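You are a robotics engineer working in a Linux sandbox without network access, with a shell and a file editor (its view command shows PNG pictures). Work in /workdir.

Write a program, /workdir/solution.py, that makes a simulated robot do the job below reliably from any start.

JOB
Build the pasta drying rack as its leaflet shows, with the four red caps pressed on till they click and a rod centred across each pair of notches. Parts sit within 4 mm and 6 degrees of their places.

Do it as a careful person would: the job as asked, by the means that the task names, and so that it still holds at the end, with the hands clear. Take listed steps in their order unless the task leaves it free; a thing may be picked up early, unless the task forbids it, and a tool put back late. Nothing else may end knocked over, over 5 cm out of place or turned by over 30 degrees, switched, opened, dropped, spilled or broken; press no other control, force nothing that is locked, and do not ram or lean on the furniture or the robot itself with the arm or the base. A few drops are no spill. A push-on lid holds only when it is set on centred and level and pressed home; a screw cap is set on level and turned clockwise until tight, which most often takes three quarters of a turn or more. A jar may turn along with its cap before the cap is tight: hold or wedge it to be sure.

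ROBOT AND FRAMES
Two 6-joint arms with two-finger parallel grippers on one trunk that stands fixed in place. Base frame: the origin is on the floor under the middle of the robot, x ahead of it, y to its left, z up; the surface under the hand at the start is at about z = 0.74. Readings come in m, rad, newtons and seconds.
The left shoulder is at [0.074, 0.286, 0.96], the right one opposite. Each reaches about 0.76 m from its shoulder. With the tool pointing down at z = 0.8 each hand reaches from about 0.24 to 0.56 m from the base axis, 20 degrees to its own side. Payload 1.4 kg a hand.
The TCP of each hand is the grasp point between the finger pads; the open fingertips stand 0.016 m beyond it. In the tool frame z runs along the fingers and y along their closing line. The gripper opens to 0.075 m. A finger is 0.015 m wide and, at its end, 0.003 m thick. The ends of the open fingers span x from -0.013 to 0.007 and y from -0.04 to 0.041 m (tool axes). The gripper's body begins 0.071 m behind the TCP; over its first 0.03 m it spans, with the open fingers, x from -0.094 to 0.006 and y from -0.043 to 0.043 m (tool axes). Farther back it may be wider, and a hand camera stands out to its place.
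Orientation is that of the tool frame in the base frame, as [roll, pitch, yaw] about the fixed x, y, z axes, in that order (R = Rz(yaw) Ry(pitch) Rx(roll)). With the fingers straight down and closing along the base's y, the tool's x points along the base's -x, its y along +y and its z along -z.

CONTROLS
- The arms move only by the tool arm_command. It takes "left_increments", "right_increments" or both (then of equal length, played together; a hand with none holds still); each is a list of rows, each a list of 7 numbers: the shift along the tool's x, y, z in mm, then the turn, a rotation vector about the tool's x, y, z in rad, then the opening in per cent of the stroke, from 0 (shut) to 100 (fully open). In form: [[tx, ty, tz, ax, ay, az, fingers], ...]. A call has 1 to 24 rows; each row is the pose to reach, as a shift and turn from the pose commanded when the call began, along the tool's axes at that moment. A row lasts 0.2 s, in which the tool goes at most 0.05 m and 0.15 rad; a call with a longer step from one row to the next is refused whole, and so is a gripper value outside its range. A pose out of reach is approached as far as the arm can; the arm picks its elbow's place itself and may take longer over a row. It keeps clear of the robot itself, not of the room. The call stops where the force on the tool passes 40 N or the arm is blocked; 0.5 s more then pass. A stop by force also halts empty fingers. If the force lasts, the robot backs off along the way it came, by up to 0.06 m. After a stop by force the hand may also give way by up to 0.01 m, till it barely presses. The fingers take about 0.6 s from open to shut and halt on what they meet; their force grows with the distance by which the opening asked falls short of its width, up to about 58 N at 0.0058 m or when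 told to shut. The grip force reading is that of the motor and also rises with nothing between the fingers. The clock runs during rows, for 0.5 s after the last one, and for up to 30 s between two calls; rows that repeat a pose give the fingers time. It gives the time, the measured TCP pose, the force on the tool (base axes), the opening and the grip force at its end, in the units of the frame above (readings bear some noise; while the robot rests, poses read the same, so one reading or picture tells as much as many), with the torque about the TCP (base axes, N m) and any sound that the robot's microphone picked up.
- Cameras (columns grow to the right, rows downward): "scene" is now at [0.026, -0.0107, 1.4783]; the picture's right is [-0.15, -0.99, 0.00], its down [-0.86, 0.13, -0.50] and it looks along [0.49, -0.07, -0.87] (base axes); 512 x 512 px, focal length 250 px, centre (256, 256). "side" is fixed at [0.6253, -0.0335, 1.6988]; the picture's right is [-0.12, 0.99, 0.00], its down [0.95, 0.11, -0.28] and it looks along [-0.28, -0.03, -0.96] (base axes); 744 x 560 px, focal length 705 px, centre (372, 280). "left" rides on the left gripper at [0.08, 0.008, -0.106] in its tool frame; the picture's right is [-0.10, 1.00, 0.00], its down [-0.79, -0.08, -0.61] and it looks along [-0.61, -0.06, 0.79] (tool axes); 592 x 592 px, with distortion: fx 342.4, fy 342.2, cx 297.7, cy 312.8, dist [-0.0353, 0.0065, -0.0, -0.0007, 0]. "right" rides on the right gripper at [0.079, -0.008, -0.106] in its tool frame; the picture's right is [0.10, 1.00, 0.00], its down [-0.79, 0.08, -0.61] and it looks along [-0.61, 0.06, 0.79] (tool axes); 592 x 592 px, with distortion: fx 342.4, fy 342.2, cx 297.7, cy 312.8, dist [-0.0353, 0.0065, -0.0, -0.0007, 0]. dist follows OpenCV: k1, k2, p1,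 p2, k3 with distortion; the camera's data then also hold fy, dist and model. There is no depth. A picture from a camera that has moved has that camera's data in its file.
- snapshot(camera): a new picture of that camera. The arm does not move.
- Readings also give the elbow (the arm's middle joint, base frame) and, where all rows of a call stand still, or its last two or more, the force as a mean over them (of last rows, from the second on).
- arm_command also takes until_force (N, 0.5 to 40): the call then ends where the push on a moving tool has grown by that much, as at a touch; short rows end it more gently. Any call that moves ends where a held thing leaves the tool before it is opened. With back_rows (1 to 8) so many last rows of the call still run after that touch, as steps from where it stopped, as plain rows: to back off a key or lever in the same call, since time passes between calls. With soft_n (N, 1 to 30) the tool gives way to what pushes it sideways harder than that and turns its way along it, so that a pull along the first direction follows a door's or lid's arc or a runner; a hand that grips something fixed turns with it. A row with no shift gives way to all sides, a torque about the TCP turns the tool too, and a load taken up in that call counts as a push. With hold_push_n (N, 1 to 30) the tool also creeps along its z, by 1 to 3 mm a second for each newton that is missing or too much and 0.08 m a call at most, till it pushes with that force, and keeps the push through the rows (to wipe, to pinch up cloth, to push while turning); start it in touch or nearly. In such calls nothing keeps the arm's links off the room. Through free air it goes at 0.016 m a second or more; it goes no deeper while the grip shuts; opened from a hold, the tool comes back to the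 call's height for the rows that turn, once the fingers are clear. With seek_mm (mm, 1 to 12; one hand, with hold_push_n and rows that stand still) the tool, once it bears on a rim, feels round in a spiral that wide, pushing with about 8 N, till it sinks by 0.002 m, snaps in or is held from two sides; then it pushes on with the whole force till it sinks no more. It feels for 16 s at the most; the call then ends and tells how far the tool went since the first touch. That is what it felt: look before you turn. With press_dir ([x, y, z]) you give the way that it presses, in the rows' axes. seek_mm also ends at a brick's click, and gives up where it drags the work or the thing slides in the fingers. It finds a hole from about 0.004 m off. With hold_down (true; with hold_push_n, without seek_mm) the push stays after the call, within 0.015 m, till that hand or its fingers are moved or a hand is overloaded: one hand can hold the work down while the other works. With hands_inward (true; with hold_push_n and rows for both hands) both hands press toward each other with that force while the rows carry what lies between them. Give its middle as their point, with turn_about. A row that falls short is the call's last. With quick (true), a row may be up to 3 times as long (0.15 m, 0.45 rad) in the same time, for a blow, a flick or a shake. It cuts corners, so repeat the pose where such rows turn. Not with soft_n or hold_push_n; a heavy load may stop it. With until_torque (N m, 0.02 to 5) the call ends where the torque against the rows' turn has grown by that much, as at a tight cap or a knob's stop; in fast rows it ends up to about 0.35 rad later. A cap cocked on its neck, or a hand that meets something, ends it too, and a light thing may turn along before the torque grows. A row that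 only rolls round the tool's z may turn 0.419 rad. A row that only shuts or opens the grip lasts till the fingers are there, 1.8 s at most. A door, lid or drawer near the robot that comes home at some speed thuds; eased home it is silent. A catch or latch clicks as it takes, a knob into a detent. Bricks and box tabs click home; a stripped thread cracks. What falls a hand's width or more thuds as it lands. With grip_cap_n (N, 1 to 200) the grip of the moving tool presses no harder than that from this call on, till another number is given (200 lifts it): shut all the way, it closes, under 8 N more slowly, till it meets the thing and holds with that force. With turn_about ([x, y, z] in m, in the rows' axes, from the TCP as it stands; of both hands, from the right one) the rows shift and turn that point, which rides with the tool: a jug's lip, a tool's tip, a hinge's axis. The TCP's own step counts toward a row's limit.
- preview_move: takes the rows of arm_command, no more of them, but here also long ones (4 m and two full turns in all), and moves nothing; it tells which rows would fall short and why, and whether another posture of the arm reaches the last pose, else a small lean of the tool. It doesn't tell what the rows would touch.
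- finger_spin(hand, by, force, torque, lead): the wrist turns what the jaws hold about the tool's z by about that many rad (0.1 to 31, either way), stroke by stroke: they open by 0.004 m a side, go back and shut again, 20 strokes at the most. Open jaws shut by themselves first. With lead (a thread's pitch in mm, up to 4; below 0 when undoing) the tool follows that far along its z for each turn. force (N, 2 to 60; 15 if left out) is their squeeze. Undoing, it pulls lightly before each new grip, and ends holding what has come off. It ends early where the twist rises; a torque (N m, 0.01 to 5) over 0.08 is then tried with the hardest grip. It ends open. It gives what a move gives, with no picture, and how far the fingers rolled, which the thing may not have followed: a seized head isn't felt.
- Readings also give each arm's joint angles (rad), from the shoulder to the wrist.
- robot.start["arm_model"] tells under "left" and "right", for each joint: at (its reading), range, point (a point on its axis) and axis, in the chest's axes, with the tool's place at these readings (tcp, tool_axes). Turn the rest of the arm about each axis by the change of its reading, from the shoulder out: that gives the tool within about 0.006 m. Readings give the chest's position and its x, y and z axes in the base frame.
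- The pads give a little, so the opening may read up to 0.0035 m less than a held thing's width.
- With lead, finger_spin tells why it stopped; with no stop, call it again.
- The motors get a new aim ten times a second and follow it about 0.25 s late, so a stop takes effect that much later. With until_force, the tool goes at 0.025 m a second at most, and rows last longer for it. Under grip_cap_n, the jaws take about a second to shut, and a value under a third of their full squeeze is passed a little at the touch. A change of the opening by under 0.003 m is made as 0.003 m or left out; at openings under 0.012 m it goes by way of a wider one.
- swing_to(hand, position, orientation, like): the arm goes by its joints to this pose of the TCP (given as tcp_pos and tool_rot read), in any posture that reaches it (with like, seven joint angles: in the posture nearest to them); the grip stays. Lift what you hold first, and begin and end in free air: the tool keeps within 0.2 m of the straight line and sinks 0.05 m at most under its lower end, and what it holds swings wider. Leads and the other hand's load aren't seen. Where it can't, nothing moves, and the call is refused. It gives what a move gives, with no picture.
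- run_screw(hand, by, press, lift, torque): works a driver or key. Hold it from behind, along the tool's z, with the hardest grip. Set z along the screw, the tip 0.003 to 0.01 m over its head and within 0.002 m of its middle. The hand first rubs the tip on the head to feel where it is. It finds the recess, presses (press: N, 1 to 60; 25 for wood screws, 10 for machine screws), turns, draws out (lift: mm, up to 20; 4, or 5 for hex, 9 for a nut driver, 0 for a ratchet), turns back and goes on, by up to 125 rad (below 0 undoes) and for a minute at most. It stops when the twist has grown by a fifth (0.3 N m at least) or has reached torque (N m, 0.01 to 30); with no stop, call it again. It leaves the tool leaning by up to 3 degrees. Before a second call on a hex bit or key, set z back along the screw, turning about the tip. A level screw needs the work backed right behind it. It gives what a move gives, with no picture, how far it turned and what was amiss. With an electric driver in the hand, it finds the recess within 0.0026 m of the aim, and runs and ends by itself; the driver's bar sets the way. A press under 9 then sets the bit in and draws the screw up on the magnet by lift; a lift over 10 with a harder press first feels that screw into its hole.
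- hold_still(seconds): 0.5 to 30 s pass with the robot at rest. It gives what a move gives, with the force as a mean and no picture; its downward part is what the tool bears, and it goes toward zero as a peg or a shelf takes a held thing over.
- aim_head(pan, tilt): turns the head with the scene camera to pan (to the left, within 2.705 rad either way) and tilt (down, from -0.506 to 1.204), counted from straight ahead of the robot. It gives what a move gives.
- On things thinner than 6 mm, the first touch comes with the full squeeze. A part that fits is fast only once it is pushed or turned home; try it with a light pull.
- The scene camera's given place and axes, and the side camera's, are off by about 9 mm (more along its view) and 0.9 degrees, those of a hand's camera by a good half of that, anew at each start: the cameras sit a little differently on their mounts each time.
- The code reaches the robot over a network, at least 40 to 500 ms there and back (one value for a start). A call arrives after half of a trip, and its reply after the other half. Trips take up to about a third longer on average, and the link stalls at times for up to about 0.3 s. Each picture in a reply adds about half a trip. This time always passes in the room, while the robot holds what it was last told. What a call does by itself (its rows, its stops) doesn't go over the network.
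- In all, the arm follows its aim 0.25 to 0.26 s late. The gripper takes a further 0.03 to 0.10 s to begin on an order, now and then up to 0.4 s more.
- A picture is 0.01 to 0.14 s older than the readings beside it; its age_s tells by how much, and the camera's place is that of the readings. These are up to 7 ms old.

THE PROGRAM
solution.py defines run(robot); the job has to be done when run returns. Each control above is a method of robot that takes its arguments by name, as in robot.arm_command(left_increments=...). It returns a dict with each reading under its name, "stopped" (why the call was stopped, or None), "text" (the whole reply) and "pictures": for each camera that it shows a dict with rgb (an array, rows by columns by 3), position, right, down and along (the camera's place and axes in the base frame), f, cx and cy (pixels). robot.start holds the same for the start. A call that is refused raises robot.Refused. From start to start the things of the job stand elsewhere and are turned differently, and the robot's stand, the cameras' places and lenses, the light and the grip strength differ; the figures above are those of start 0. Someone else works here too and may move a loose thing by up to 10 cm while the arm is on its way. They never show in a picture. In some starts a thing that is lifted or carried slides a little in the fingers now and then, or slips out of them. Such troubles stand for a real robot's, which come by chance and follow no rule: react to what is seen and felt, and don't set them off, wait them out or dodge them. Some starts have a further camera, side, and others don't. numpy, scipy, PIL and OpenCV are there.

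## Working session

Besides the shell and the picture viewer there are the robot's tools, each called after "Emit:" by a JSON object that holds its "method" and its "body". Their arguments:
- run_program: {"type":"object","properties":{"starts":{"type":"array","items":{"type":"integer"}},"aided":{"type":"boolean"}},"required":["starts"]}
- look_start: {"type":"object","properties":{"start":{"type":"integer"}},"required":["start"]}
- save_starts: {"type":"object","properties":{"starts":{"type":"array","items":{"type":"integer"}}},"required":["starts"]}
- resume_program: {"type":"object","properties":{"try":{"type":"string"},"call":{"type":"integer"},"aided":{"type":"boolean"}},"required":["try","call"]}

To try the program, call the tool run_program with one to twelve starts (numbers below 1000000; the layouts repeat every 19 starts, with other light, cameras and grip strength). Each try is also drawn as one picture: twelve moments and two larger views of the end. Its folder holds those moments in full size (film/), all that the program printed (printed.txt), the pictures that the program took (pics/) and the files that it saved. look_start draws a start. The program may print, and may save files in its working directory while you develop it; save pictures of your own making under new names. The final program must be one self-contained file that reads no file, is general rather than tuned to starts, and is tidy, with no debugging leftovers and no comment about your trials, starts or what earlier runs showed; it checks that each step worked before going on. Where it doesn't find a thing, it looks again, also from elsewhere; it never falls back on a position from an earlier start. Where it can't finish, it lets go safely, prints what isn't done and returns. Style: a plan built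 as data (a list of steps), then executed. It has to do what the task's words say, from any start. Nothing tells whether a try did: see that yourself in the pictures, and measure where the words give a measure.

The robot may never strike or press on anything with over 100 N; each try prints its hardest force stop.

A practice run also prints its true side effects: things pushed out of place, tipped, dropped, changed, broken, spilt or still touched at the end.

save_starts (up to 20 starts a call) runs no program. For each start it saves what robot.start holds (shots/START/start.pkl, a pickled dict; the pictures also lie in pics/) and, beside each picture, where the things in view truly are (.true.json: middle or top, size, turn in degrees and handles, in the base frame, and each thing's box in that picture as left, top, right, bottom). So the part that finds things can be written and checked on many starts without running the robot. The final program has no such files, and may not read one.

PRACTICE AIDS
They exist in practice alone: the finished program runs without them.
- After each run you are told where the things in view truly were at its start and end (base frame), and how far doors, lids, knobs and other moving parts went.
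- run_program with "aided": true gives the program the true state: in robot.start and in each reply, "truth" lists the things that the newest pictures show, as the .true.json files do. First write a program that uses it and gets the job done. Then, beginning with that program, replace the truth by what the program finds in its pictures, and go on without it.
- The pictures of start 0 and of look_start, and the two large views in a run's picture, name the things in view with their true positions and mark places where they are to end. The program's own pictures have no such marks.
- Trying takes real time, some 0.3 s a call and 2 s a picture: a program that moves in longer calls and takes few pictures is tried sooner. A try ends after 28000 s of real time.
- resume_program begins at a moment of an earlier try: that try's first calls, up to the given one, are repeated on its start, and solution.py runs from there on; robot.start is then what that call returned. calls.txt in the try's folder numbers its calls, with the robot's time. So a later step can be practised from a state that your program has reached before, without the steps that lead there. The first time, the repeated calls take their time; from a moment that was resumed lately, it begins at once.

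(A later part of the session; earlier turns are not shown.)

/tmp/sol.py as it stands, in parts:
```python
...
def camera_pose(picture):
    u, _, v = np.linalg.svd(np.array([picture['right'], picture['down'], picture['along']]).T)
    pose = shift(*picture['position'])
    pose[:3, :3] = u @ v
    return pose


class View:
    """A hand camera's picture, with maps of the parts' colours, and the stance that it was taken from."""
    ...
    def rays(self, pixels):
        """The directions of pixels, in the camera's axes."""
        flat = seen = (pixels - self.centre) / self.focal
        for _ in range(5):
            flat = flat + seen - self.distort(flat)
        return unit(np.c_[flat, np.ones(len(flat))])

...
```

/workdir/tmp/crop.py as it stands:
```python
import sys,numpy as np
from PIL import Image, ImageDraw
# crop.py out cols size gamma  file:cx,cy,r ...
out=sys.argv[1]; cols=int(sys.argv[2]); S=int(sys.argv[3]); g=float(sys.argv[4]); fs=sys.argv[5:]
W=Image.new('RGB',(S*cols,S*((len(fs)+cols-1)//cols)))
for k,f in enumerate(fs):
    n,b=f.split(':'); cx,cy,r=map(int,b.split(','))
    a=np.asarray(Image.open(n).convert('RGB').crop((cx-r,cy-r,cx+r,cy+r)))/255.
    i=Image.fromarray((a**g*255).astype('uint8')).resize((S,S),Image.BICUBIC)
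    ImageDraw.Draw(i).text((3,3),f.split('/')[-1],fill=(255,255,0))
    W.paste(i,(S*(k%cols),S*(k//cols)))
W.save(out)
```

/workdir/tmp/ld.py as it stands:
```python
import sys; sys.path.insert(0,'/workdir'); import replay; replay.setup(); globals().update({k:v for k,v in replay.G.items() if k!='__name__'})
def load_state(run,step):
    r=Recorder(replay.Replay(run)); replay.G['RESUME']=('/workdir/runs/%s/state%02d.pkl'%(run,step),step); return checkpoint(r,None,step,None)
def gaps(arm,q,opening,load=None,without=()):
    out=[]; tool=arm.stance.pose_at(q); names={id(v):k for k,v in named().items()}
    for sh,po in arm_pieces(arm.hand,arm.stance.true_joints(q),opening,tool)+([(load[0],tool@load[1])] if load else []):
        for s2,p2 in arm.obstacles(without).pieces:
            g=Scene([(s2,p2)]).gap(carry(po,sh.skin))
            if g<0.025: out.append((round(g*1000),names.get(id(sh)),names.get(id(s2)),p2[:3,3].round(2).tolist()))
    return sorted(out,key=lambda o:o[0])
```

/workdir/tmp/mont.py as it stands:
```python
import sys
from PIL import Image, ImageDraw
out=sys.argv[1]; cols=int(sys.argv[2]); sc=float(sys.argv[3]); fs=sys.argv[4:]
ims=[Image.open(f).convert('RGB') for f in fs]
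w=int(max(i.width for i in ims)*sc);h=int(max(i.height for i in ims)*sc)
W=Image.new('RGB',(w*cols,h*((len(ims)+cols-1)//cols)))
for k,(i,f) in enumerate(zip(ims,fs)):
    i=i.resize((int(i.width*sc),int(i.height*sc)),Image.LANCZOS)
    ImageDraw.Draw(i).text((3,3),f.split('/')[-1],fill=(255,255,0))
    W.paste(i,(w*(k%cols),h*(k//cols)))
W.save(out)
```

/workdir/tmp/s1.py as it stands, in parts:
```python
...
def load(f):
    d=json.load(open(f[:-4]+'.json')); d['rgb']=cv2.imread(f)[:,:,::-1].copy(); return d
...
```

View /workdir/tmp/m.png

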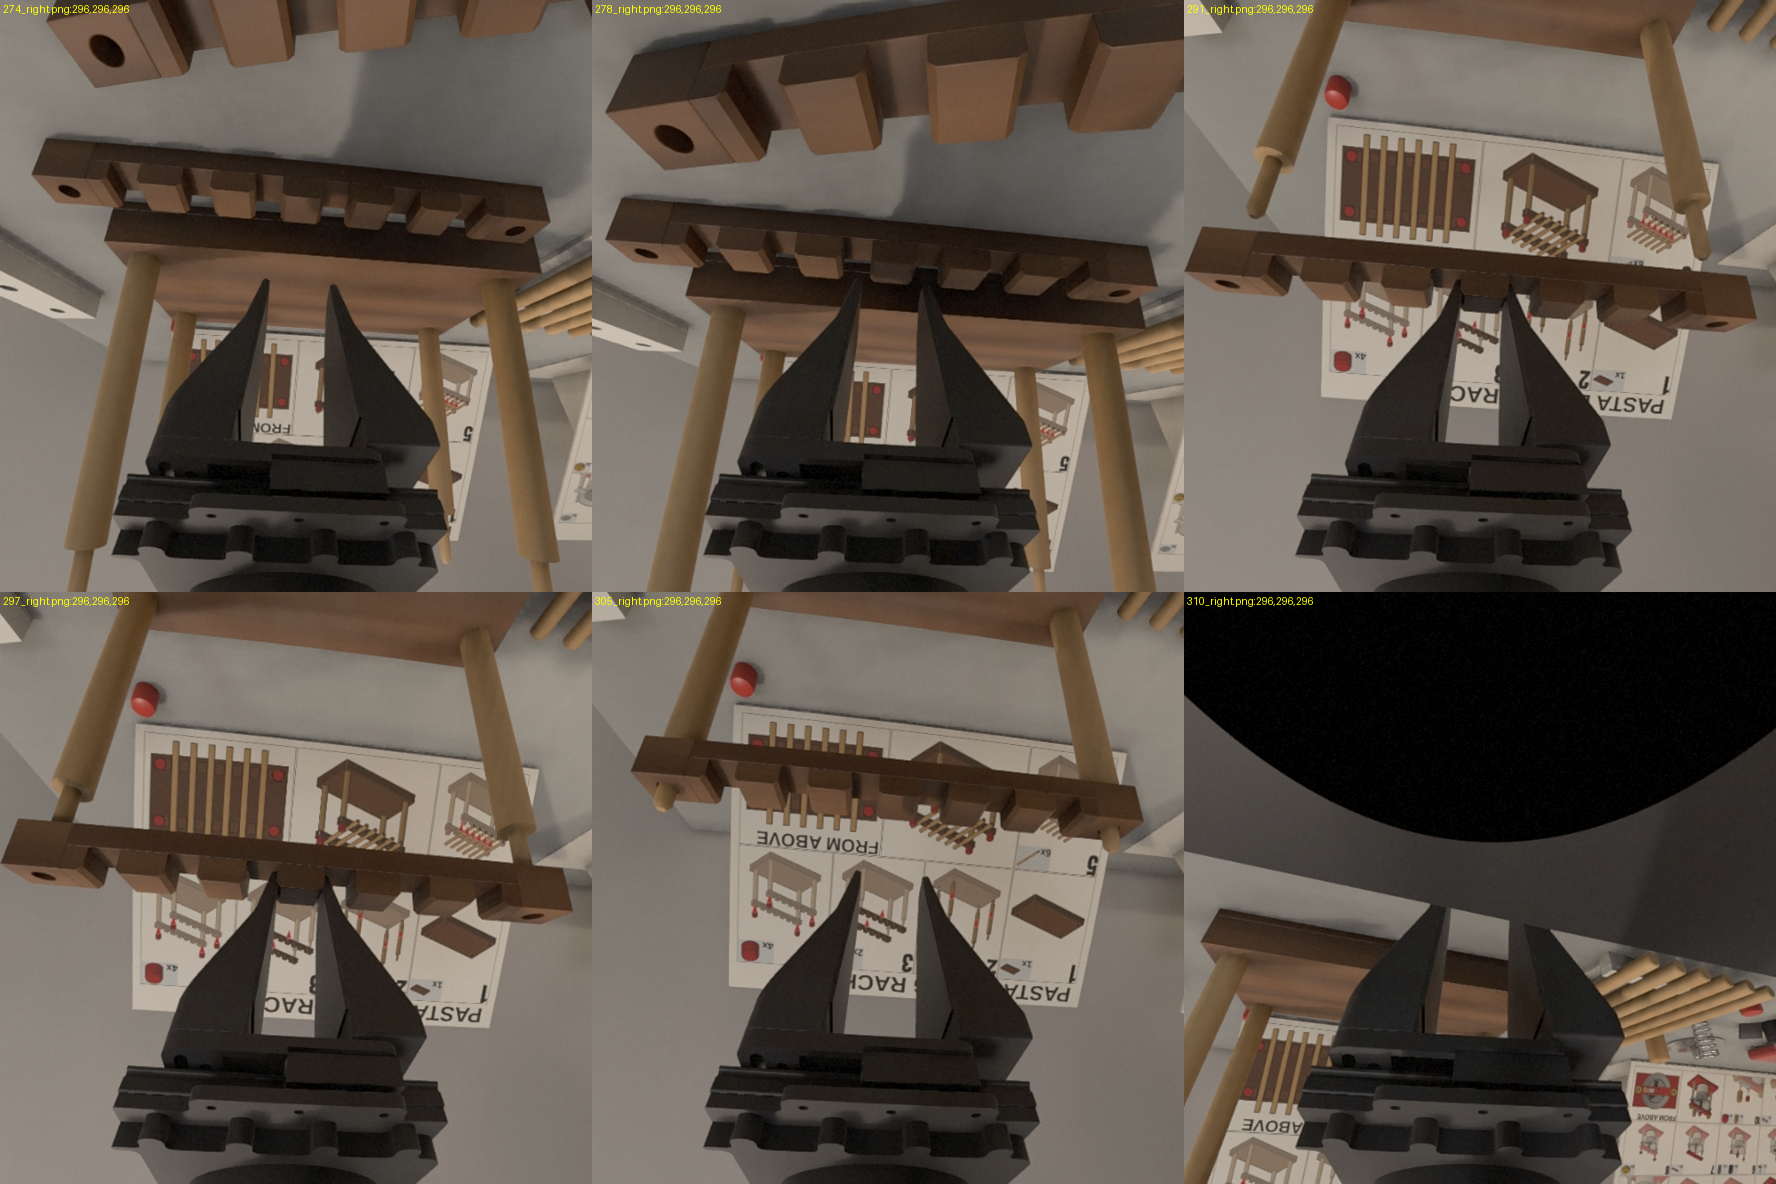

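```bash
cd /workdir; ls runs/014_start0/film; python3 - <<'EOF'
import pickle
L=pickle.load(open('runs/014_start0/log.pkl','rb'))
for k in range(270,275): print(k,L[k][0],L[k][2]['text'][:600].replace('\n',' | ') if k>=273 else '')
print(L[274][2]['pics']['right'])
EOF
python3 tmp/mont.py tmp/m.png 2 1 $(ls runs/014_start0/film/* | tail -3) runs/012_start0/pics/082_left.png
```

```text
00_0s.png
01_19s.png
02_43s.png
03_70s.png
04_92s.png
05_122s.png
06_148s.png
07_184s.png
08_218s.png
09_256s.png
10_319s.png
11_363s.png
270 arm_command 
271 arm_command 
272 snapshot 
273 arm_command clock: 362.9 | left_tcp_pos: [0.2392, 0.4399, 1.0454] | left_tool_rot: [-3.138, 0.216, -2.49] | left_force: [-0.4, -0.6, -0.3] | left_torque: [0.01, 0.03, -0.03] | left_opening: 0.075 | left_gripper_force: 0.0 | left_joint angles: [-0.665, -0.168, 0.0, 1.7, 1.393, 1.564, -0.014] | left_elbow: [0.0411, 0.285, 1.2199] | right_tcp_pos: [0.2503, -0.0354, 0.7909] | right_tool_rot: [3.115, 0.284, -2.915] | right_force: [-0.5, -0.3, 1.5] | right_torque: [-0.08, -0.01, 0.0] | right_opening: 0.0268 | right_gripper_force: 0.0 | right_joint angles: [0.946, 0.375, 0.0, 2.178, 0.356, 1.737, 0.696] | right_elbow: [0.128, -0.2051, 1.206] | r
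274 snapshot taken
{'position': array([ 0.1492, -0.0697,  0.8699]), 'right': array([-0.3223,  0.9467, -0.0022]), 'down': array([0.5538, 0.1904, 0.8106]), 'along': array([ 0.7677,  0.26  , -0.5857]), 'f': 342.4, 'cx': 297.7, 'cy': 312.8, 'fy': 342.2, 'dist': array([-0.0353,  0.0065, -0.    , -0.0007,  0.    ]), 'model': 'radial', 'age_s': 0.046}
```

View /workdir/tmp/m.png

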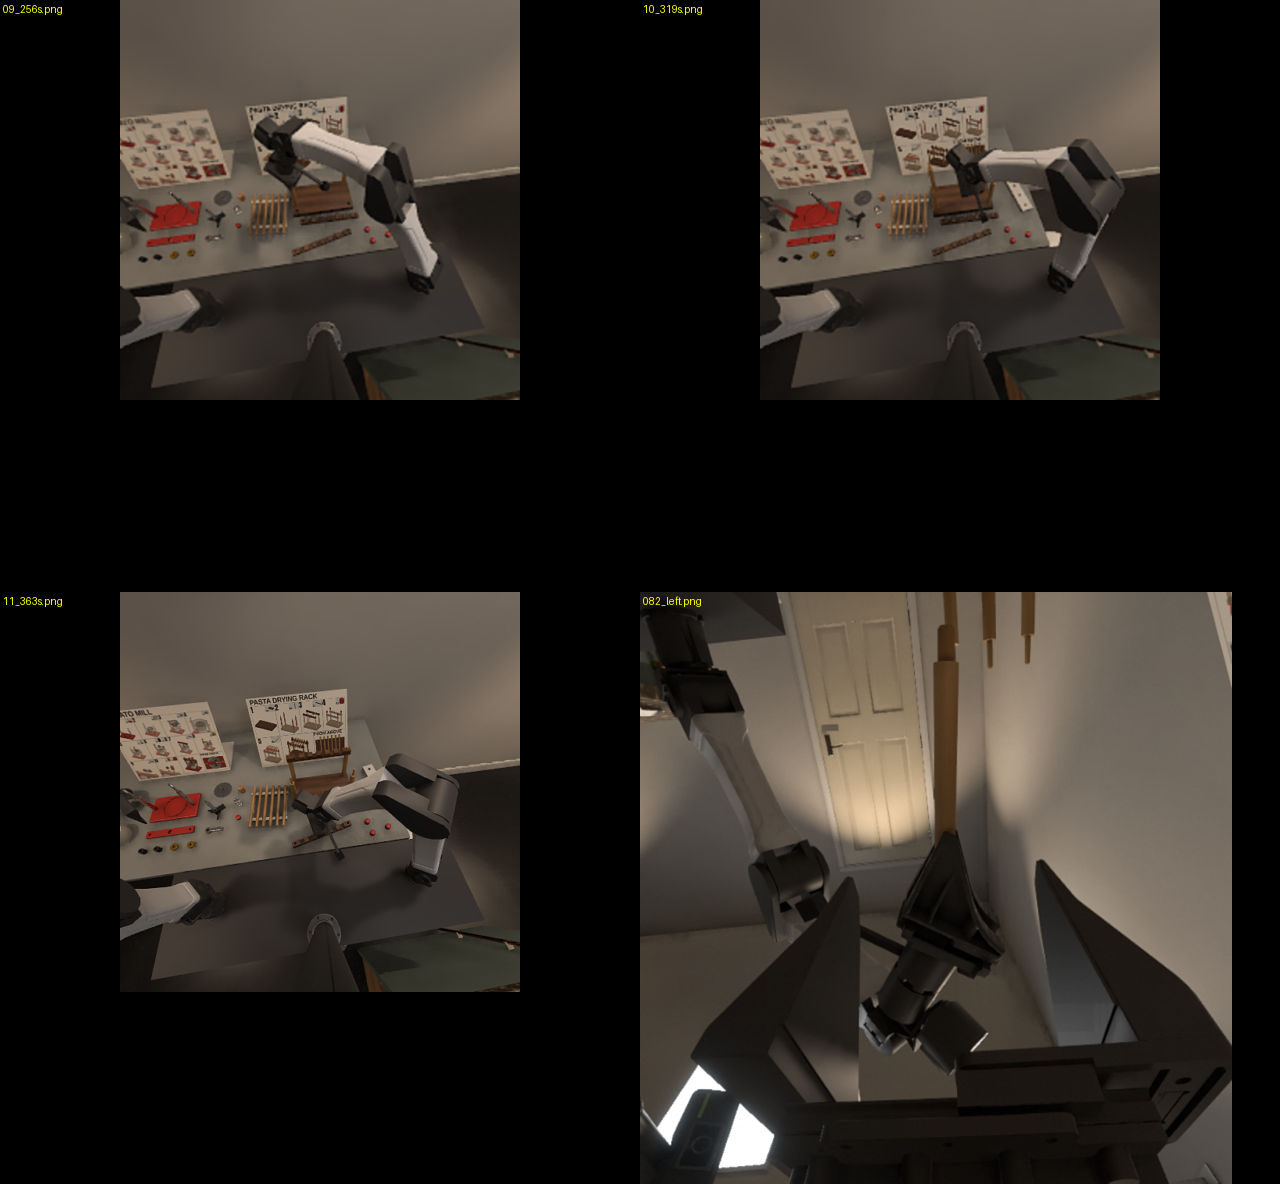

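```bash
cd /workdir; cat > tmp/t.py <<'EOF'
from ld import *
import json
def view(f):
    d=json.load(open(f[:-4]+'.json')); d['rgb']=cv2.imread(f)[:,:,::-1].copy(); return View(d,(0,0),None,None,0),camera_pose(d)
def ray(f,px):
    v,C=view(f); R=v.rays(np.array(px,float))@C[:3,:3].T; return C[:3,3],R
for f,px in (('runs/014_start0/pics/310_right.png',[(0,260),(591,383)]),('start0/pics/000_scene.png',[(0,366),(200,337),(400,306),(65,497),(465,420)]),('start0/pics/000_side.png',[(170,116),(350,142),(740,190)])):
    o,R=ray(f,px)
    for z in (0.84,0.85,0.86): print(f[-14:],z,(o+R*((z-o[2])/R[:,2:]))[:,:2].round(3).tolist())
o,R=ray('runs/012_start0/pics/075_left.png',[(218,75),(208,25),(178,0),(0,48),(120,70)]); print(o)
for y in (-0.40,-0.43,-0.46): print(y,(o+R*((y-o[1])/R[:,1:2])).round(3).tolist())
EOF
python3 tmp/t.py;  python3 tmp/crop.py tmp/m.png 3 600 0.5 runs/012_start0/pics/075_left.png:130,130,130 start0/pics/000_scene.png:256,300,256 start0/pics/000_side.png:372,180,372
```

```text
/310_right.png 0.84 [[0.19, -0.095], [0.192, 0.012]]
/310_right.png 0.85 [[0.176, -0.087], [0.178, -0.015]]
/310_right.png 0.86 [[0.163, -0.078], [0.164, -0.043]]
/000_scene.png 0.84 [[0.18, 0.574], [0.178, 0.106], [0.18, -0.42], [-0.081, 0.37], [-0.079, -0.448]]
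/000_scene.png 0.85 [[0.178, 0.565], [0.176, 0.104], [0.178, -0.413], [-0.079, 0.364], [-0.077, -0.442]]
/000_scene.png 0.86 [[0.175, 0.556], [0.173, 0.103], [0.176, -0.407], [-0.077, 0.358], [-0.075, -0.435]]
s/000_side.png 0.84 [[0.175, -0.364], [0.185, -0.115], [0.194, 0.405]]
s/000_side.png 0.85 [[0.18, -0.36], [0.19, -0.114], [0.199, 0.4]]
s/000_side.png 0.86 [[0.185, -0.356], [0.195, -0.113], [0.204, 0.395]]
[0.433  0.1558 0.9717]
-0.4 [[0.183, -0.4, 0.882], [0.181, -0.4, 0.822], [0.143, -0.4, 0.787], [-0.2, -0.4, 0.786], [0.02, -0.4, 0.851]]
-0.43 [[0.169, -0.43, 0.877], [0.168, -0.43, 0.814], [0.127, -0.43, 0.777], [-0.234, -0.43, 0.776], [-0.003, -0.43, 0.845]]
-0.46 [[0.156, -0.46, 0.872], [0.154, -0.46, 0.806], [0.112, -0.46, 0.767], [-0.268, -0.46, 0.766], [-0.025, -0.46, 0.838]]
```

View /workdir/tmp/m.png

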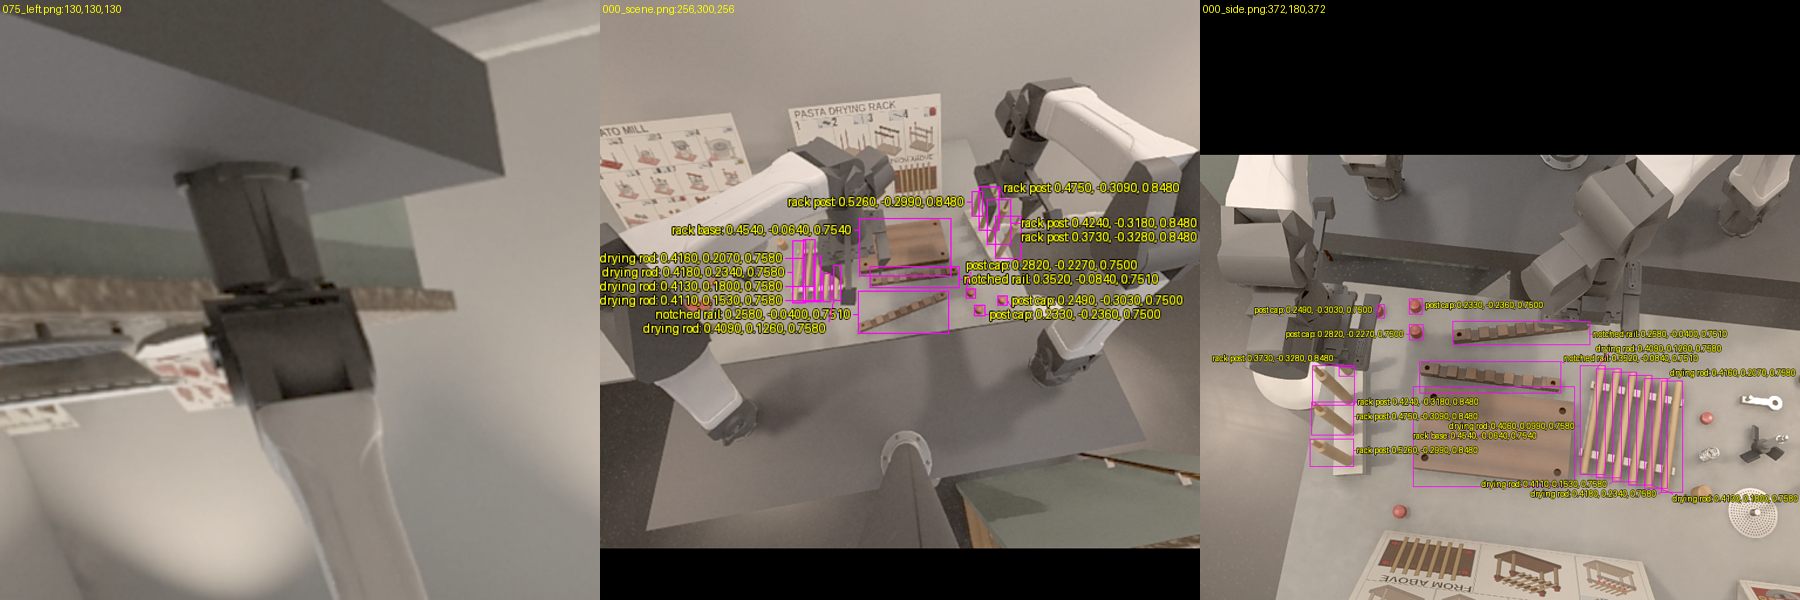

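```bash
cd /workdir; ls; ls src tmp runs | head -120; wc -l src/*.py; cat build.py
```

```text
build.py
pics
replay.py
runs
shots
solution.py
src
start0
tmp
runs:
002_start9
003_start9
004_start0
004_start19
004_start3
004_start8
005_start3
006_start3
007_start3
008_start0
008_start8
009_start0
010_start0
011_start0
012_start0
013_start0
014_start0

src:
a_geom.py
b_shapes.py
c_belief.py
d_view.py
e_world.py
exp_common.py
f_arm.py
g_grasp.py
h_search.py
i_handle.py
x_dev.py
z_plan.py
zz_dev.py

tmp:
cal1.pkl
cal1.py
cal2.pkl
cal2.py
cal3.py
cal4.py
cal5.pkl
cal5.py
col.py
crop.py
e1.py
e2.py
e3.py
e4.py
e5.py
f1.py
f2.py
fr.py
k1.py
kin.py
lag.py
lay.py
ld.py
leaf.png
m.png
m2.png
mont.py
n.sh
o1.txt
o2.txt
ov49.png
ov59.png
ov61.png
ov83.png
ov85.png
ov89.png
ov91.png
ov94.png
p1.py
pic.py
reach.py
rect.py
s1.py
scene0.png
side0.png
sides0.png
sides1.png
sides2.png
t.py
t2.py
v0.py
z.py
  157 src/a_geom.py
  154 src/b_shapes.py
  139 src/c_belief.py
  225 src/d_view.py
  213 src/e_world.py
   69 src/exp_common.py
  231 src/f_arm.py
   71 src/g_grasp.py
   74 src/h_search.py
  163 src/i_handle.py
   65 src/x_dev.py
   50 src/z_plan.py
   10 src/zz_dev.py
 1621 total
"""build.py [final] [resume=RUN:STEP] [stop=N] [out=file]"""
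import glob, sys, re
def source(final=False):
    files = sorted(f for f in glob.glob('/workdir/src/*.py') if 'exp_common' not in f and not (final and f.endswith('_dev.py')))
    text = '\n'.join(open(f).read() for f in files)
    if final:
        text = ''.join(l for l in text.splitlines(True) if not l.rstrip().endswith('#dev'))
        text = text.replace(' if not RESUME else None', '')
    return text
if __name__ == '__main__':
    a = dict(x.split('=') if '=' in x else (x, 1) for x in sys.argv[1:])
    text = source('final' in a)
    if 'resume' in a:
        run, step = a['resume'].split(':'); path = '/workdir/runs/%s/state%02d.pkl' % (run, int(step))
        text = text.replace('RESUME = None', 'RESUME = (%r, %d)' % (path, int(step)))
        print([l for l in open('/workdir/runs/%s/notes.txt' % run) if '===== %d ' % int(step) in l])
    if 'stop' in a: text = text.replace('STOP_AT = 99', 'STOP_AT = %s' % a['stop'])
    compile(text, 'solution.py', 'exec'); open(a.get('out', '/workdir/solution.py'), 'w').write(text); print(len(text.splitlines()), 'lines')
```

```bash
cd /workdir; cat src/a_geom.py src/b_shapes.py src/c_belief.py
```

```text
"""Builds the pasta drying rack: posts into the base, rails onto the posts, caps onto the pins, rods into the notches.

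The hand cameras find the parts. One Kalman filter holds the parts' poses together with the errors of the arms'
readings, so every move is aimed by what was last seen, and every step is checked in a new picture.
"""
import itertools
from collections import namedtuple
from functools import cached_property

import cv2
import numpy as np
from scipy import ndimage
from scipy.sparse.csgraph import dijkstra
from scipy.spatial import ConvexHull

# ---------------------------------------------------------------- poses

UP = np.array([0.0, 0.0, 1.0])


def unit(v):
    return v / np.maximum(np.linalg.norm(v, axis=-1, keepdims=True), 1e-12)


def skew(v):
    return np.array([[0, -v[2], v[1]], [v[2], 0, -v[0]], [-v[1], v[0], 0]])


def shift(x=0.0, y=0.0, z=0.0):
    pose = np.eye(4)
    pose[:3, 3] = x, y, z
    return pose


def turn(axis, angle):
    """Rotation about the x (0), y (1) or z (2) axis."""
    pose, i, j = np.eye(4), (axis + 1) % 3, (axis + 2) % 3
    pose[i, i] = pose[j, j] = np.cos(angle)
    pose[j, i] = np.sin(angle)
    pose[i, j] = -pose[j, i]
    return pose


def twist(v):
    """The pose with shift v[:3] and rotation vector v[3:]."""
    pose = shift(*v[:3])
    pose[:3, :3] = cv2.Rodrigues(np.array(v[3:], float))[0]
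    return pose


def untwist(pose):
    r = pose[:3, :3]
    axis = np.array([r[2, 1] - r[1, 2], r[0, 2] - r[2, 0], r[1, 0] - r[0, 1]]) / 2
    return np.r_[pose[:3, 3], unit(axis) * np.arctan2(np.linalg.norm(axis), (np.trace(r) - 1) / 2)]


def inverse(pose):
    out = np.eye(4)
    out[:3, :3] = pose[:3, :3].T
    out[:3, 3] = -pose[:3, 3] @ pose[:3, :3]
    return out


def carry(pose, points):
    return np.asarray(points) @ pose[:3, :3].T + pose[:3, 3]


def adjoint(pose):
    """Takes a small motion given in a frame's own axes to the same motion about the world's origin."""
    out = np.zeros((6, 6))
    out[:3, :3] = out[3:, 3:] = pose[:3, :3]
    out[:3, 3:] = skew(pose[:3, 3]) @ pose[:3, :3]
    return out


def from_reading(position, angles):
    return shift(*position) @ turn(2, angles[2]) @ turn(1, angles[1]) @ turn(0, angles[0])


def to_angles(pose):
    return [np.arctan2(pose[2, 1], pose[2, 2]), -np.arcsin(pose[2, 0]), np.arctan2(pose[1, 0], pose[0, 0])]


def heading(v):
    return np.arctan2(v[1], v[0])


def hand_pose(position, yaw, tilt):
    """The tool at a position, facing yaw, its fingers tilted forward from straight down."""
    return shift(*position) @ turn(2, yaw) @ turn(1, np.pi - tilt)


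# ---------------------------------------------------------------- arm kinematics

SIDE = {'left': -1, 'right': 1}
JOINT_RANGE = np.array([[-2.58, 3.0], [-1.535, 2.059], [0.035, 3.054], [-1.535, 1.535], [0.035, 3.106],
                        [-2.059, 2.059]])
SHOULDER_OFFSET, UPPER_ARM, FOREARM, FOREARM_OFFSET, WRIST_DROP = 0.02, 0.264, 0.245, 0.06, 0.074
WRIST_TO_TCP = np.array([0.044, 0.0, 0.1663])


def arm_root(hand):
    return shift(0.06, -0.3 * SIDE[hand], 0.96)


def links(hand, q):
    """The frames after each of the six joints, then the tool's."""
    side = SIDE[hand]
    steps = [turn(2, side * q[0]),
             shift(x=SHOULDER_OFFSET) @ turn(1, q[1]),
             shift(z=UPPER_ARM) @ turn(1, q[2] - np.pi / 2),
             shift(FOREARM, 0, FOREARM_OFFSET) @ turn(1, q[3] - np.pi / 2),
             shift(z=-WRIST_DROP) @ turn(0, side * (np.pi / 2 - q[4])),
             turn(2, -side * q[5]),
             turn(1, np.pi) @ shift(*WRIST_TO_TCP)]
    return list(itertools.accumulate(steps, np.matmul, initial=arm_root(hand)))[1:]


def joint_motions(hand, frames):
    """One column a joint: the motion about the world's origin that a turn of it gives."""
    side = SIDE[hand]
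    axes = np.array([sign * frame[:3, k] for frame, k, sign in
                     zip(frames, (2, 1, 1, 1, 0, 2), (side, 1, 1, 1, -side, -side))])
    return np.vstack([np.cross([frame[:3, 3] for frame in frames[:6]], axes).T, axes.T])


def point_motions(hand, q, point):
    """How a point that rides with the tool moves with each joint."""
    motions = joint_motions(hand, links(hand, q))
    return motions[:3] - skew(point) @ motions[3:]


def joints_for(hand, pose):
    """The joint angles for a tool pose, elbow up, or None beyond reach."""
    side = SIDE[hand]
    wrist = carry(pose, -WRIST_TO_TCP) - arm_root(hand)[:3, 3]
    azimuth = heading(wrist)
    m = turn(2, -azimuth) @ pose @ turn(1, np.pi)
    pitch, lean, roll = np.arctan2(m[0, 2], m[2, 2]), -np.arcsin(np.clip(m[1, 2], -1, 1)), np.arctan2(m[1, 0], m[1, 1])
    out = np.hypot(*wrist[:2]) - SHOULDER_OFFSET + WRIST_DROP * np.sin(pitch)
    up = wrist[2] + WRIST_DROP * np.cos(pitch)
    lower = np.hypot(FOREARM, FOREARM_OFFSET)
    cosine = (out ** 2 + up ** 2 - UPPER_ARM ** 2 - lower ** 2) / (2 * UPPER_ARM * lower)
    if abs(cosine) >= 1:
        return None
    bend = np.arccos(cosine)
    q1 = np.arctan2(out, up) - np.arctan2(lower * np.sin(bend), UPPER_ARM + lower * cosine)
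    q2 = bend + np.arctan2(FOREARM_OFFSET, FOREARM)
    return np.array([side * azimuth, q1, q2, pitch - q1 - q2 + np.pi, np.pi / 2 - side * lean, -side * roll])


def joint_room(q):
    """How far the joints are from their limits and the elbow from being stretched out."""
    if q is None:
        return -1.0
    return min((q - JOINT_RANGE[:, 0]).min(), (JOINT_RANGE[:, 1] - q).min(), (q[2] - 0.5) / 2)


# ---------------------------------------------------------------- shapes

TAN, BROWN, RED, BRIGHT, OTHER = range(5)


class Solid:
    """A convex piece: corners for its outline, face planes for rays and gaps, and points on its skin."""

    def __init__(self, corners, every=1, spacing=0.007):
        self.corners = np.array(corners, float)
        hull = ConvexHull(self.corners[::every])
        self.planes = np.unique(hull.equations.round(6), axis=0)
        skin = []
        for a, b, c in hull.points[hull.simplices]:
            n = int(max(np.linalg.norm(b - a), np.linalg.norm(c - a), np.linalg.norm(c - b)) / spacing) + 1
            u, v = np.nonzero(np.add.outer(np.arange(n + 1), np.arange(n + 1)) <= n)
            skin.append(a + np.outer(u / n, b - a) + np.outer(v / n, c - a))
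        skin = np.vstack(skin)
        skin = skin[np.argsort(-np.linalg.norm(skin - skin.mean(0), axis=1))]
        self.skin = skin[np.unique(np.floor(skin / spacing), axis=0, return_index=True)[1]]


class Shape:
    """A thing of one colour, made of convex pieces, with round holes (x, y, z, radius) in its top."""

    def __init__(self, colour, solids, holes=()):
        self.colour, self.solids, self.holes = colour, solids, holes
        self.planes = np.vstack([solid.planes for solid in solids])
        self.starts = np.cumsum([0] + [len(solid.planes) for solid in solids[:-1]])
        self.skin = np.vstack([solid.skin for solid in solids])


def box(xs, ys, zs, spacing=0.007):
    return Solid(list(itertools.product(xs, ys, zs)), spacing=spacing)


def circle(radius, z=0.0, n=48):
    angles = np.arange(n) * 2 * np.pi / n
    return np.c_[radius * np.cos(angles), radius * np.sin(angles), np.full(n, z)]


def lathe(*profile, centre=(0, 0, 0), spacing=0.007):
    """A turned piece with (radius, z) along its profile."""
    return Solid(np.vstack([circle(radius, z) for radius, z in profile]) + centre, 4, spacing)


def tube(radius, low, high):
    return lathe(*[(radius, z) for z in np.linspace(low, high, 5)])


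# The base's origin is the middle of its top, a post's its lower shoulder, a rail's and a cap's the middle of the
# underside, a rod's its middle. Posts, caps and rods have their axis along z, rails and the base their length along y.
TABLE_Z = 0.74
BASE_HEIGHT, HOLE_X, HOLE_Y = 0.028, 0.052, 0.110
TENON, POST_BODY, PIN = 0.021, 0.150, 0.034
POST_RADIUS, PIN_RADIUS = 0.009, 0.004
RAIL_HEIGHT, NOTCH_FLOOR, NOTCH_PITCH, NOTCH_WIDTH, CHAMFER = 0.022, 0.011, 0.033, 0.0134, 0.0015
NOTCHES = NOTCH_PITCH * (np.arange(6) - 2.5)
CAP_RADIUS, CAP_HEIGHT = 0.011, 0.0206
ROD_RADIUS, ROD_LENGTH = 0.006, 0.19
CORNERS = [(x * HOLE_X, y * HOLE_Y) for x, y in ((1, 1), (1, -1), (-1, 1), (-1, -1))]


def tooth(low, high):
    """The stretch of a rail between two notches, or between a notch and the rail's end."""
    tops = [y if abs(y) > HOLE_Y else y + inward * CHAMFER for y, inward in ((low, 1), (high, -1))]
    section = [(y, z) for y in (low, high) for z in (0.0, RAIL_HEIGHT - CHAMFER)] + [(y, RAIL_HEIGHT) for y in tops]
    return Solid([(x, y, z) for x in (-0.01, 0.01) for y, z in section])


def rail_solids():
    walls = np.r_[-0.122, np.add.outer(NOTCHES, [-NOTCH_WIDTH / 2, NOTCH_WIDTH / 2]).ravel(), 0.122]
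    return [box((-0.01, 0.01), (-0.122, 0.122), (0, NOTCH_FLOOR))] + [tooth(*ends) for ends in walls.reshape(-1, 2)]


BASE = Shape(BROWN, [box((-0.07, 0.07), (-0.128, 0.128), (-BASE_HEIGHT, 0), 0.03)],
             [(x, y, 0.0, 0.006) for x, y in CORNERS])
POST = Shape(TAN, [tube(POST_RADIUS, 0, POST_BODY),
                   lathe((0.0045, -TENON), (0.0059, -TENON + 0.002), (0.0059, 0)),
                   lathe((PIN_RADIUS, POST_BODY), (PIN_RADIUS, POST_BODY + PIN - 0.003), (0.002, POST_BODY + PIN))])
RAIL = Shape(BROWN, rail_solids(), [(0.0, y, RAIL_HEIGHT, 0.0044) for y in (-HOLE_Y, HOLE_Y)])
CAP = Shape(RED, [lathe((CAP_RADIUS, 0), (CAP_RADIUS, CAP_HEIGHT - 0.002), (0.0093, CAP_HEIGHT))])
ROD = Shape(TAN, [tube(ROD_RADIUS, -ROD_LENGTH / 2, ROD_LENGTH / 2)])

# A finger in the tool's axes, its inner face at y = 0: (z, x of its far edge, thickness) from the tip back.
FINGER_SECTIONS = [(0.016, -0.005, 0.003), (-0.0105, -0.026, 0.0075), (-0.03, -0.05, 0.0155), (-0.042, -0.094, 0.021),
                   (-0.068, -0.094, 0.026)]
FINGER_TIPS = np.array([[0.0065, -0.039, 0.016], [0.0065, 0.039, 0.016]])
STROKE = 0.075


def finger(side):
    pieces = zip(FINGER_SECTIONS, FINGER_SECTIONS[1:])
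    return Shape(OTHER, [Solid([(x, side * y, z) for z, far, thick in ends for x in (far, 0.007) for y in (0, thick)],
                               spacing=0.005 if ends[0][0] > 0 else 0.01) for ends in pieces])


FINGERS = {side: finger(side) for side in (-1, 1)}
PALM = Shape(OTHER, [box((-0.1, 0.007), (-0.043, 0.043), (-0.095, -0.062), 0.012),
                     lathe((0.031, -0.2), (0.031, -0.095), centre=(-0.044, 0, 0), spacing=0.02)])
CAMERA = Shape(OTHER, [box((0.068, 0.104), (-0.022, 0.022), (-0.132, -0.098), 0.012),
                       box((-0.02, 0.07), (-0.012, 0.012), (-0.122, -0.106), 0.012)])
WRIST = Shape(OTHER, [box((-0.035, 0.09), (-0.035, 0.035), (-0.108, 0.035), 0.025)])
LOWER_ARM = Shape(OTHER, [box((-0.03, FOREARM), (-0.035, 0.035), (0.0, 0.095), 0.03)])
TABLE = Shape(OTHER, [box((0, 1.2), (-1, 1), (0.6, TABLE_Z), 1.0)])
PEDESTAL = Shape(OTHER, [lathe((0.06, -0.25), (0.06, 0.04), spacing=0.1)])


def arm_pieces(hand, q, opening, tool=None):
    """The shapes of a hand and its lower arm, each with its pose."""
    frames = links(hand, q)
    tool = frames[-1] if tool is None else tool
    return [(FINGERS[side], tool @ shift(y=side * opening / 2)) for side in FINGERS] + [
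        (PALM, tool), (CAMERA, tool), (WRIST, frames[3]), (LOWER_ARM, frames[2])]


class Scene:
    """Shapes at their poses, to cast rays at and to measure gaps to."""

    def __init__(self, pieces):
        self.pieces = pieces
        self.colours = np.array([shape.colour for shape, _ in pieces] + [OTHER])

    @cached_property
    def boxes(self):
        skins = [carry(pose, shape.skin) for shape, pose in self.pieces]
        return np.array([skin.min(0) for skin in skins]), np.array([skin.max(0) for skin in skins])

    def hit(self, rays):
        """For each ray from the origin the number of the piece that it meets first (-1 for none), and how far off."""
        first, distance = np.full(len(rays), -1), np.full(len(rays), np.inf)
        for number, (shape, pose) in enumerate(self.pieces):
            planes = (shape.planes @ inverse(pose)).astype(np.float32)
            slope = planes[:, :3] @ rays.T.astype(np.float32) + 1e-12
            reach = -planes[:, 3:] / slope
            enter = np.maximum.reduceat(np.where(slope < 0, reach, -np.inf), shape.starts)
            leave = np.minimum.reduceat(np.where(slope > 0, reach, np.inf), shape.starts)
            enter = np.where((enter < leave) & (enter > 0), enter, np.inf).min(0)
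            first, distance = np.where(enter < distance, number, first), np.minimum(enter, distance)
        return first, distance

    def gap(self, points, enough=0.03):
        """The least distance of the points from the pieces, if it is less than enough."""
        lows, highs = self.boxes
        for k in np.nonzero((lows < points.max(0) + enough).all(1) & (highs > points.min(0) - enough).all(1))[0]:
            reach = max(enough, 0.0)
            near = points[((points > lows[k] - reach) & (points < highs[k] + reach)).all(1)]
            if len(near):
                shape, pose = self.pieces[k]
                planes = shape.planes @ inverse(pose)
                enough = min(enough, np.maximum.reduceat(planes[:, :3] @ near.T + planes[:, 3:], shape.starts).min())
        return enough


# ---------------------------------------------------------------- the estimate

def covariance(sigma):
    """From standard deviations, or from a matrix whose columns are the independent errors."""
    return np.diag(np.square(sigma)) if np.ndim(sigma) == 1 else sigma @ sigma.T


class Belief:
    """A Kalman filter over blocks of unknowns."""

    def __init__(self):
        self.mean, self.cov = np.zeros(0), np.zeros((0, 0))

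    def block(self, sigma):
        """Adds unknowns of mean zero and gives their indices."""
        index = len(self.mean) + np.arange(len(sigma))
        self.mean, self.cov = np.pad(self.mean, (0, len(sigma))), np.pad(self.cov, (0, len(sigma)))
        self.cov[index, index] = np.square(sigma)
        return index

    def remake(self, index, source, sigma):
        """Lets a block's error be a linear function of the present errors (rows of source), plus new noise."""
        cross = source @ self.cov
        self.cov[index, :], self.cov[:, index] = cross, cross.T
        self.cov[np.ix_(index, index)] = cross @ source.T + covariance(sigma)

    def fade(self, index, keep, sigma):
        """Keeps a share of what is known of a block, and adds new noise."""
        self.mean[index] *= keep
        self.remake(index, np.eye(len(self.mean))[index] * np.reshape(keep, (-1, 1)), sigma)

    def observe(self, misfit, rounds=3):
        """Takes in measurements: misfit() gives their errors in standard deviations, and the errors' derivatives."""
        prior = self.mean.copy()
        for _ in range(rounds):
            error, slope = misfit()
            cross = self.cov @ slope.T
            gain = np.linalg.solve(slope @ cross + np.eye(len(error)), cross.T).T
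            self.mean = prior + gain @ (slope @ (self.mean - prior) - error)
        self.cov -= gain @ cross.T
        self.cov = (self.cov + self.cov.T) / 2

    def tie(self, first, point, second, target, sigma):
        """States that a point of one frame lies at a point of another, within sigma along the other's axes."""
        def misfit():
            (a, slope_a), (b, slope_b) = first.linearised(), second.linearised()
            at = carry(a, point)
            slope = b[:3, :3].T @ np.c_[np.eye(3), -skew(at)] @ (slope_a - slope_b)
            return (carry(inverse(b), at) - target) / sigma, slope / np.reshape(sigma, (3, 1))
        self.observe(misfit, 2)


class Frame:
    """A pose, known more or less well, relative to a parent frame or to the world."""

    def __init__(self, belief, parent, local, sigma):
        self.belief, self.index = belief, belief.block(np.zeros(6))
        self.put(parent, local, sigma)

    def put(self, parent, local, sigma):
        """Starts afresh from this guess."""
        self.parent, self.anchor = parent, local
        self.belief.fade(self.index, 0.0, sigma)

    def loosen(self, sigma):
        self.belief.fade(self.index, 1.0, sigma)

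    def hand_over(self, parent, sigma):
        """Stays where it is, but goes with another parent from now on."""
        pose, slope = self.linearised()
        above, slope_above = parent.linearised() if parent else (np.eye(4), 0.0)
        self.parent, self.anchor = parent, inverse(above) @ pose
        self.belief.mean[self.index] = 0
        self.belief.remake(self.index, adjoint(inverse(pose)) @ (slope - slope_above), sigma)

    @property
    def local(self):
        return self.anchor @ twist(self.belief.mean[self.index])

    @property
    def pose(self):
        return self.parent.pose @ self.local if self.parent else self.local

    def linearised(self):
        """The pose, and how it moves about the world's origin with each unknown."""
        above, slope = self.parent.linearised() if self.parent else (np.eye(4), np.zeros((6, len(self.belief.mean))))
        pose = above @ self.local
        slope[:, self.index] += adjoint(pose)
        return pose, slope


JOINT_PLAY = np.array([0.0025, 0.0015, 0.0015, 0.0015, 0.0015, 0.0015])
MID_POSTURE = np.array([0.5, 0.4, 1.4, 1.0, 1.57, 0.3])


class Stance:
    """Where a tool truly is at given joint readings. The joints have offsets, scale errors and play."""

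    def __init__(self, belief, hand, q, errors=None):
        self.belief, self.hand, self.q = belief, hand, q
        self.errors = errors or (Frame(belief, None, arm_root(hand), [0.004, 0.004, 0.004, 0.015, 0.025, 0.002]),
                                 belief.block(np.full(6, 0.04)), belief.block(np.full(6, 0.015)))
        self.play = belief.block(JOINT_PLAY)

    def move_to(self, q):
        keep = np.exp(-np.abs(q - self.q) / 0.02 - np.abs(q - self.q).max() / 0.3)
        self.belief.fade(self.play, keep, JOINT_PLAY * np.sqrt(1 - keep ** 2))
        self.q = q

    def true_joints(self, q):
        _, offset, scale = self.errors
        mean = self.belief.mean
        return q + mean[offset] + mean[scale] * (q - MID_POSTURE) + mean[self.play]

    def pose_at(self, q):
        return self.errors[0].pose @ inverse(arm_root(self.hand)) @ links(self.hand, self.true_joints(q))[-1]

    def readings_for(self, pose):
        """The joint readings at which the tool truly has this pose, or None beyond reach."""
        true = joints_for(self.hand, arm_root(self.hand) @ inverse(self.errors[0].pose) @ pose)
        if true is None:
            return None
        return MID_POSTURE + (true - self.true_joints(MID_POSTURE)) / (1 + self.belief.mean[self.errors[2]])

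    @property
    def pose(self):
        return self.pose_at(self.q)

    def linearised(self):
        root, offset, scale = self.errors
        pose, slope = root.linearised()
        lean = pose @ inverse(arm_root(self.hand))
        frames = links(self.hand, self.true_joints(self.q))
        motions = adjoint(lean) @ joint_motions(self.hand, frames)
        slope[:, offset] = slope[:, self.play] = motions
        slope[:, scale] = motions * (self.q - MID_POSTURE)
        return lean @ frames[-1], slope
```

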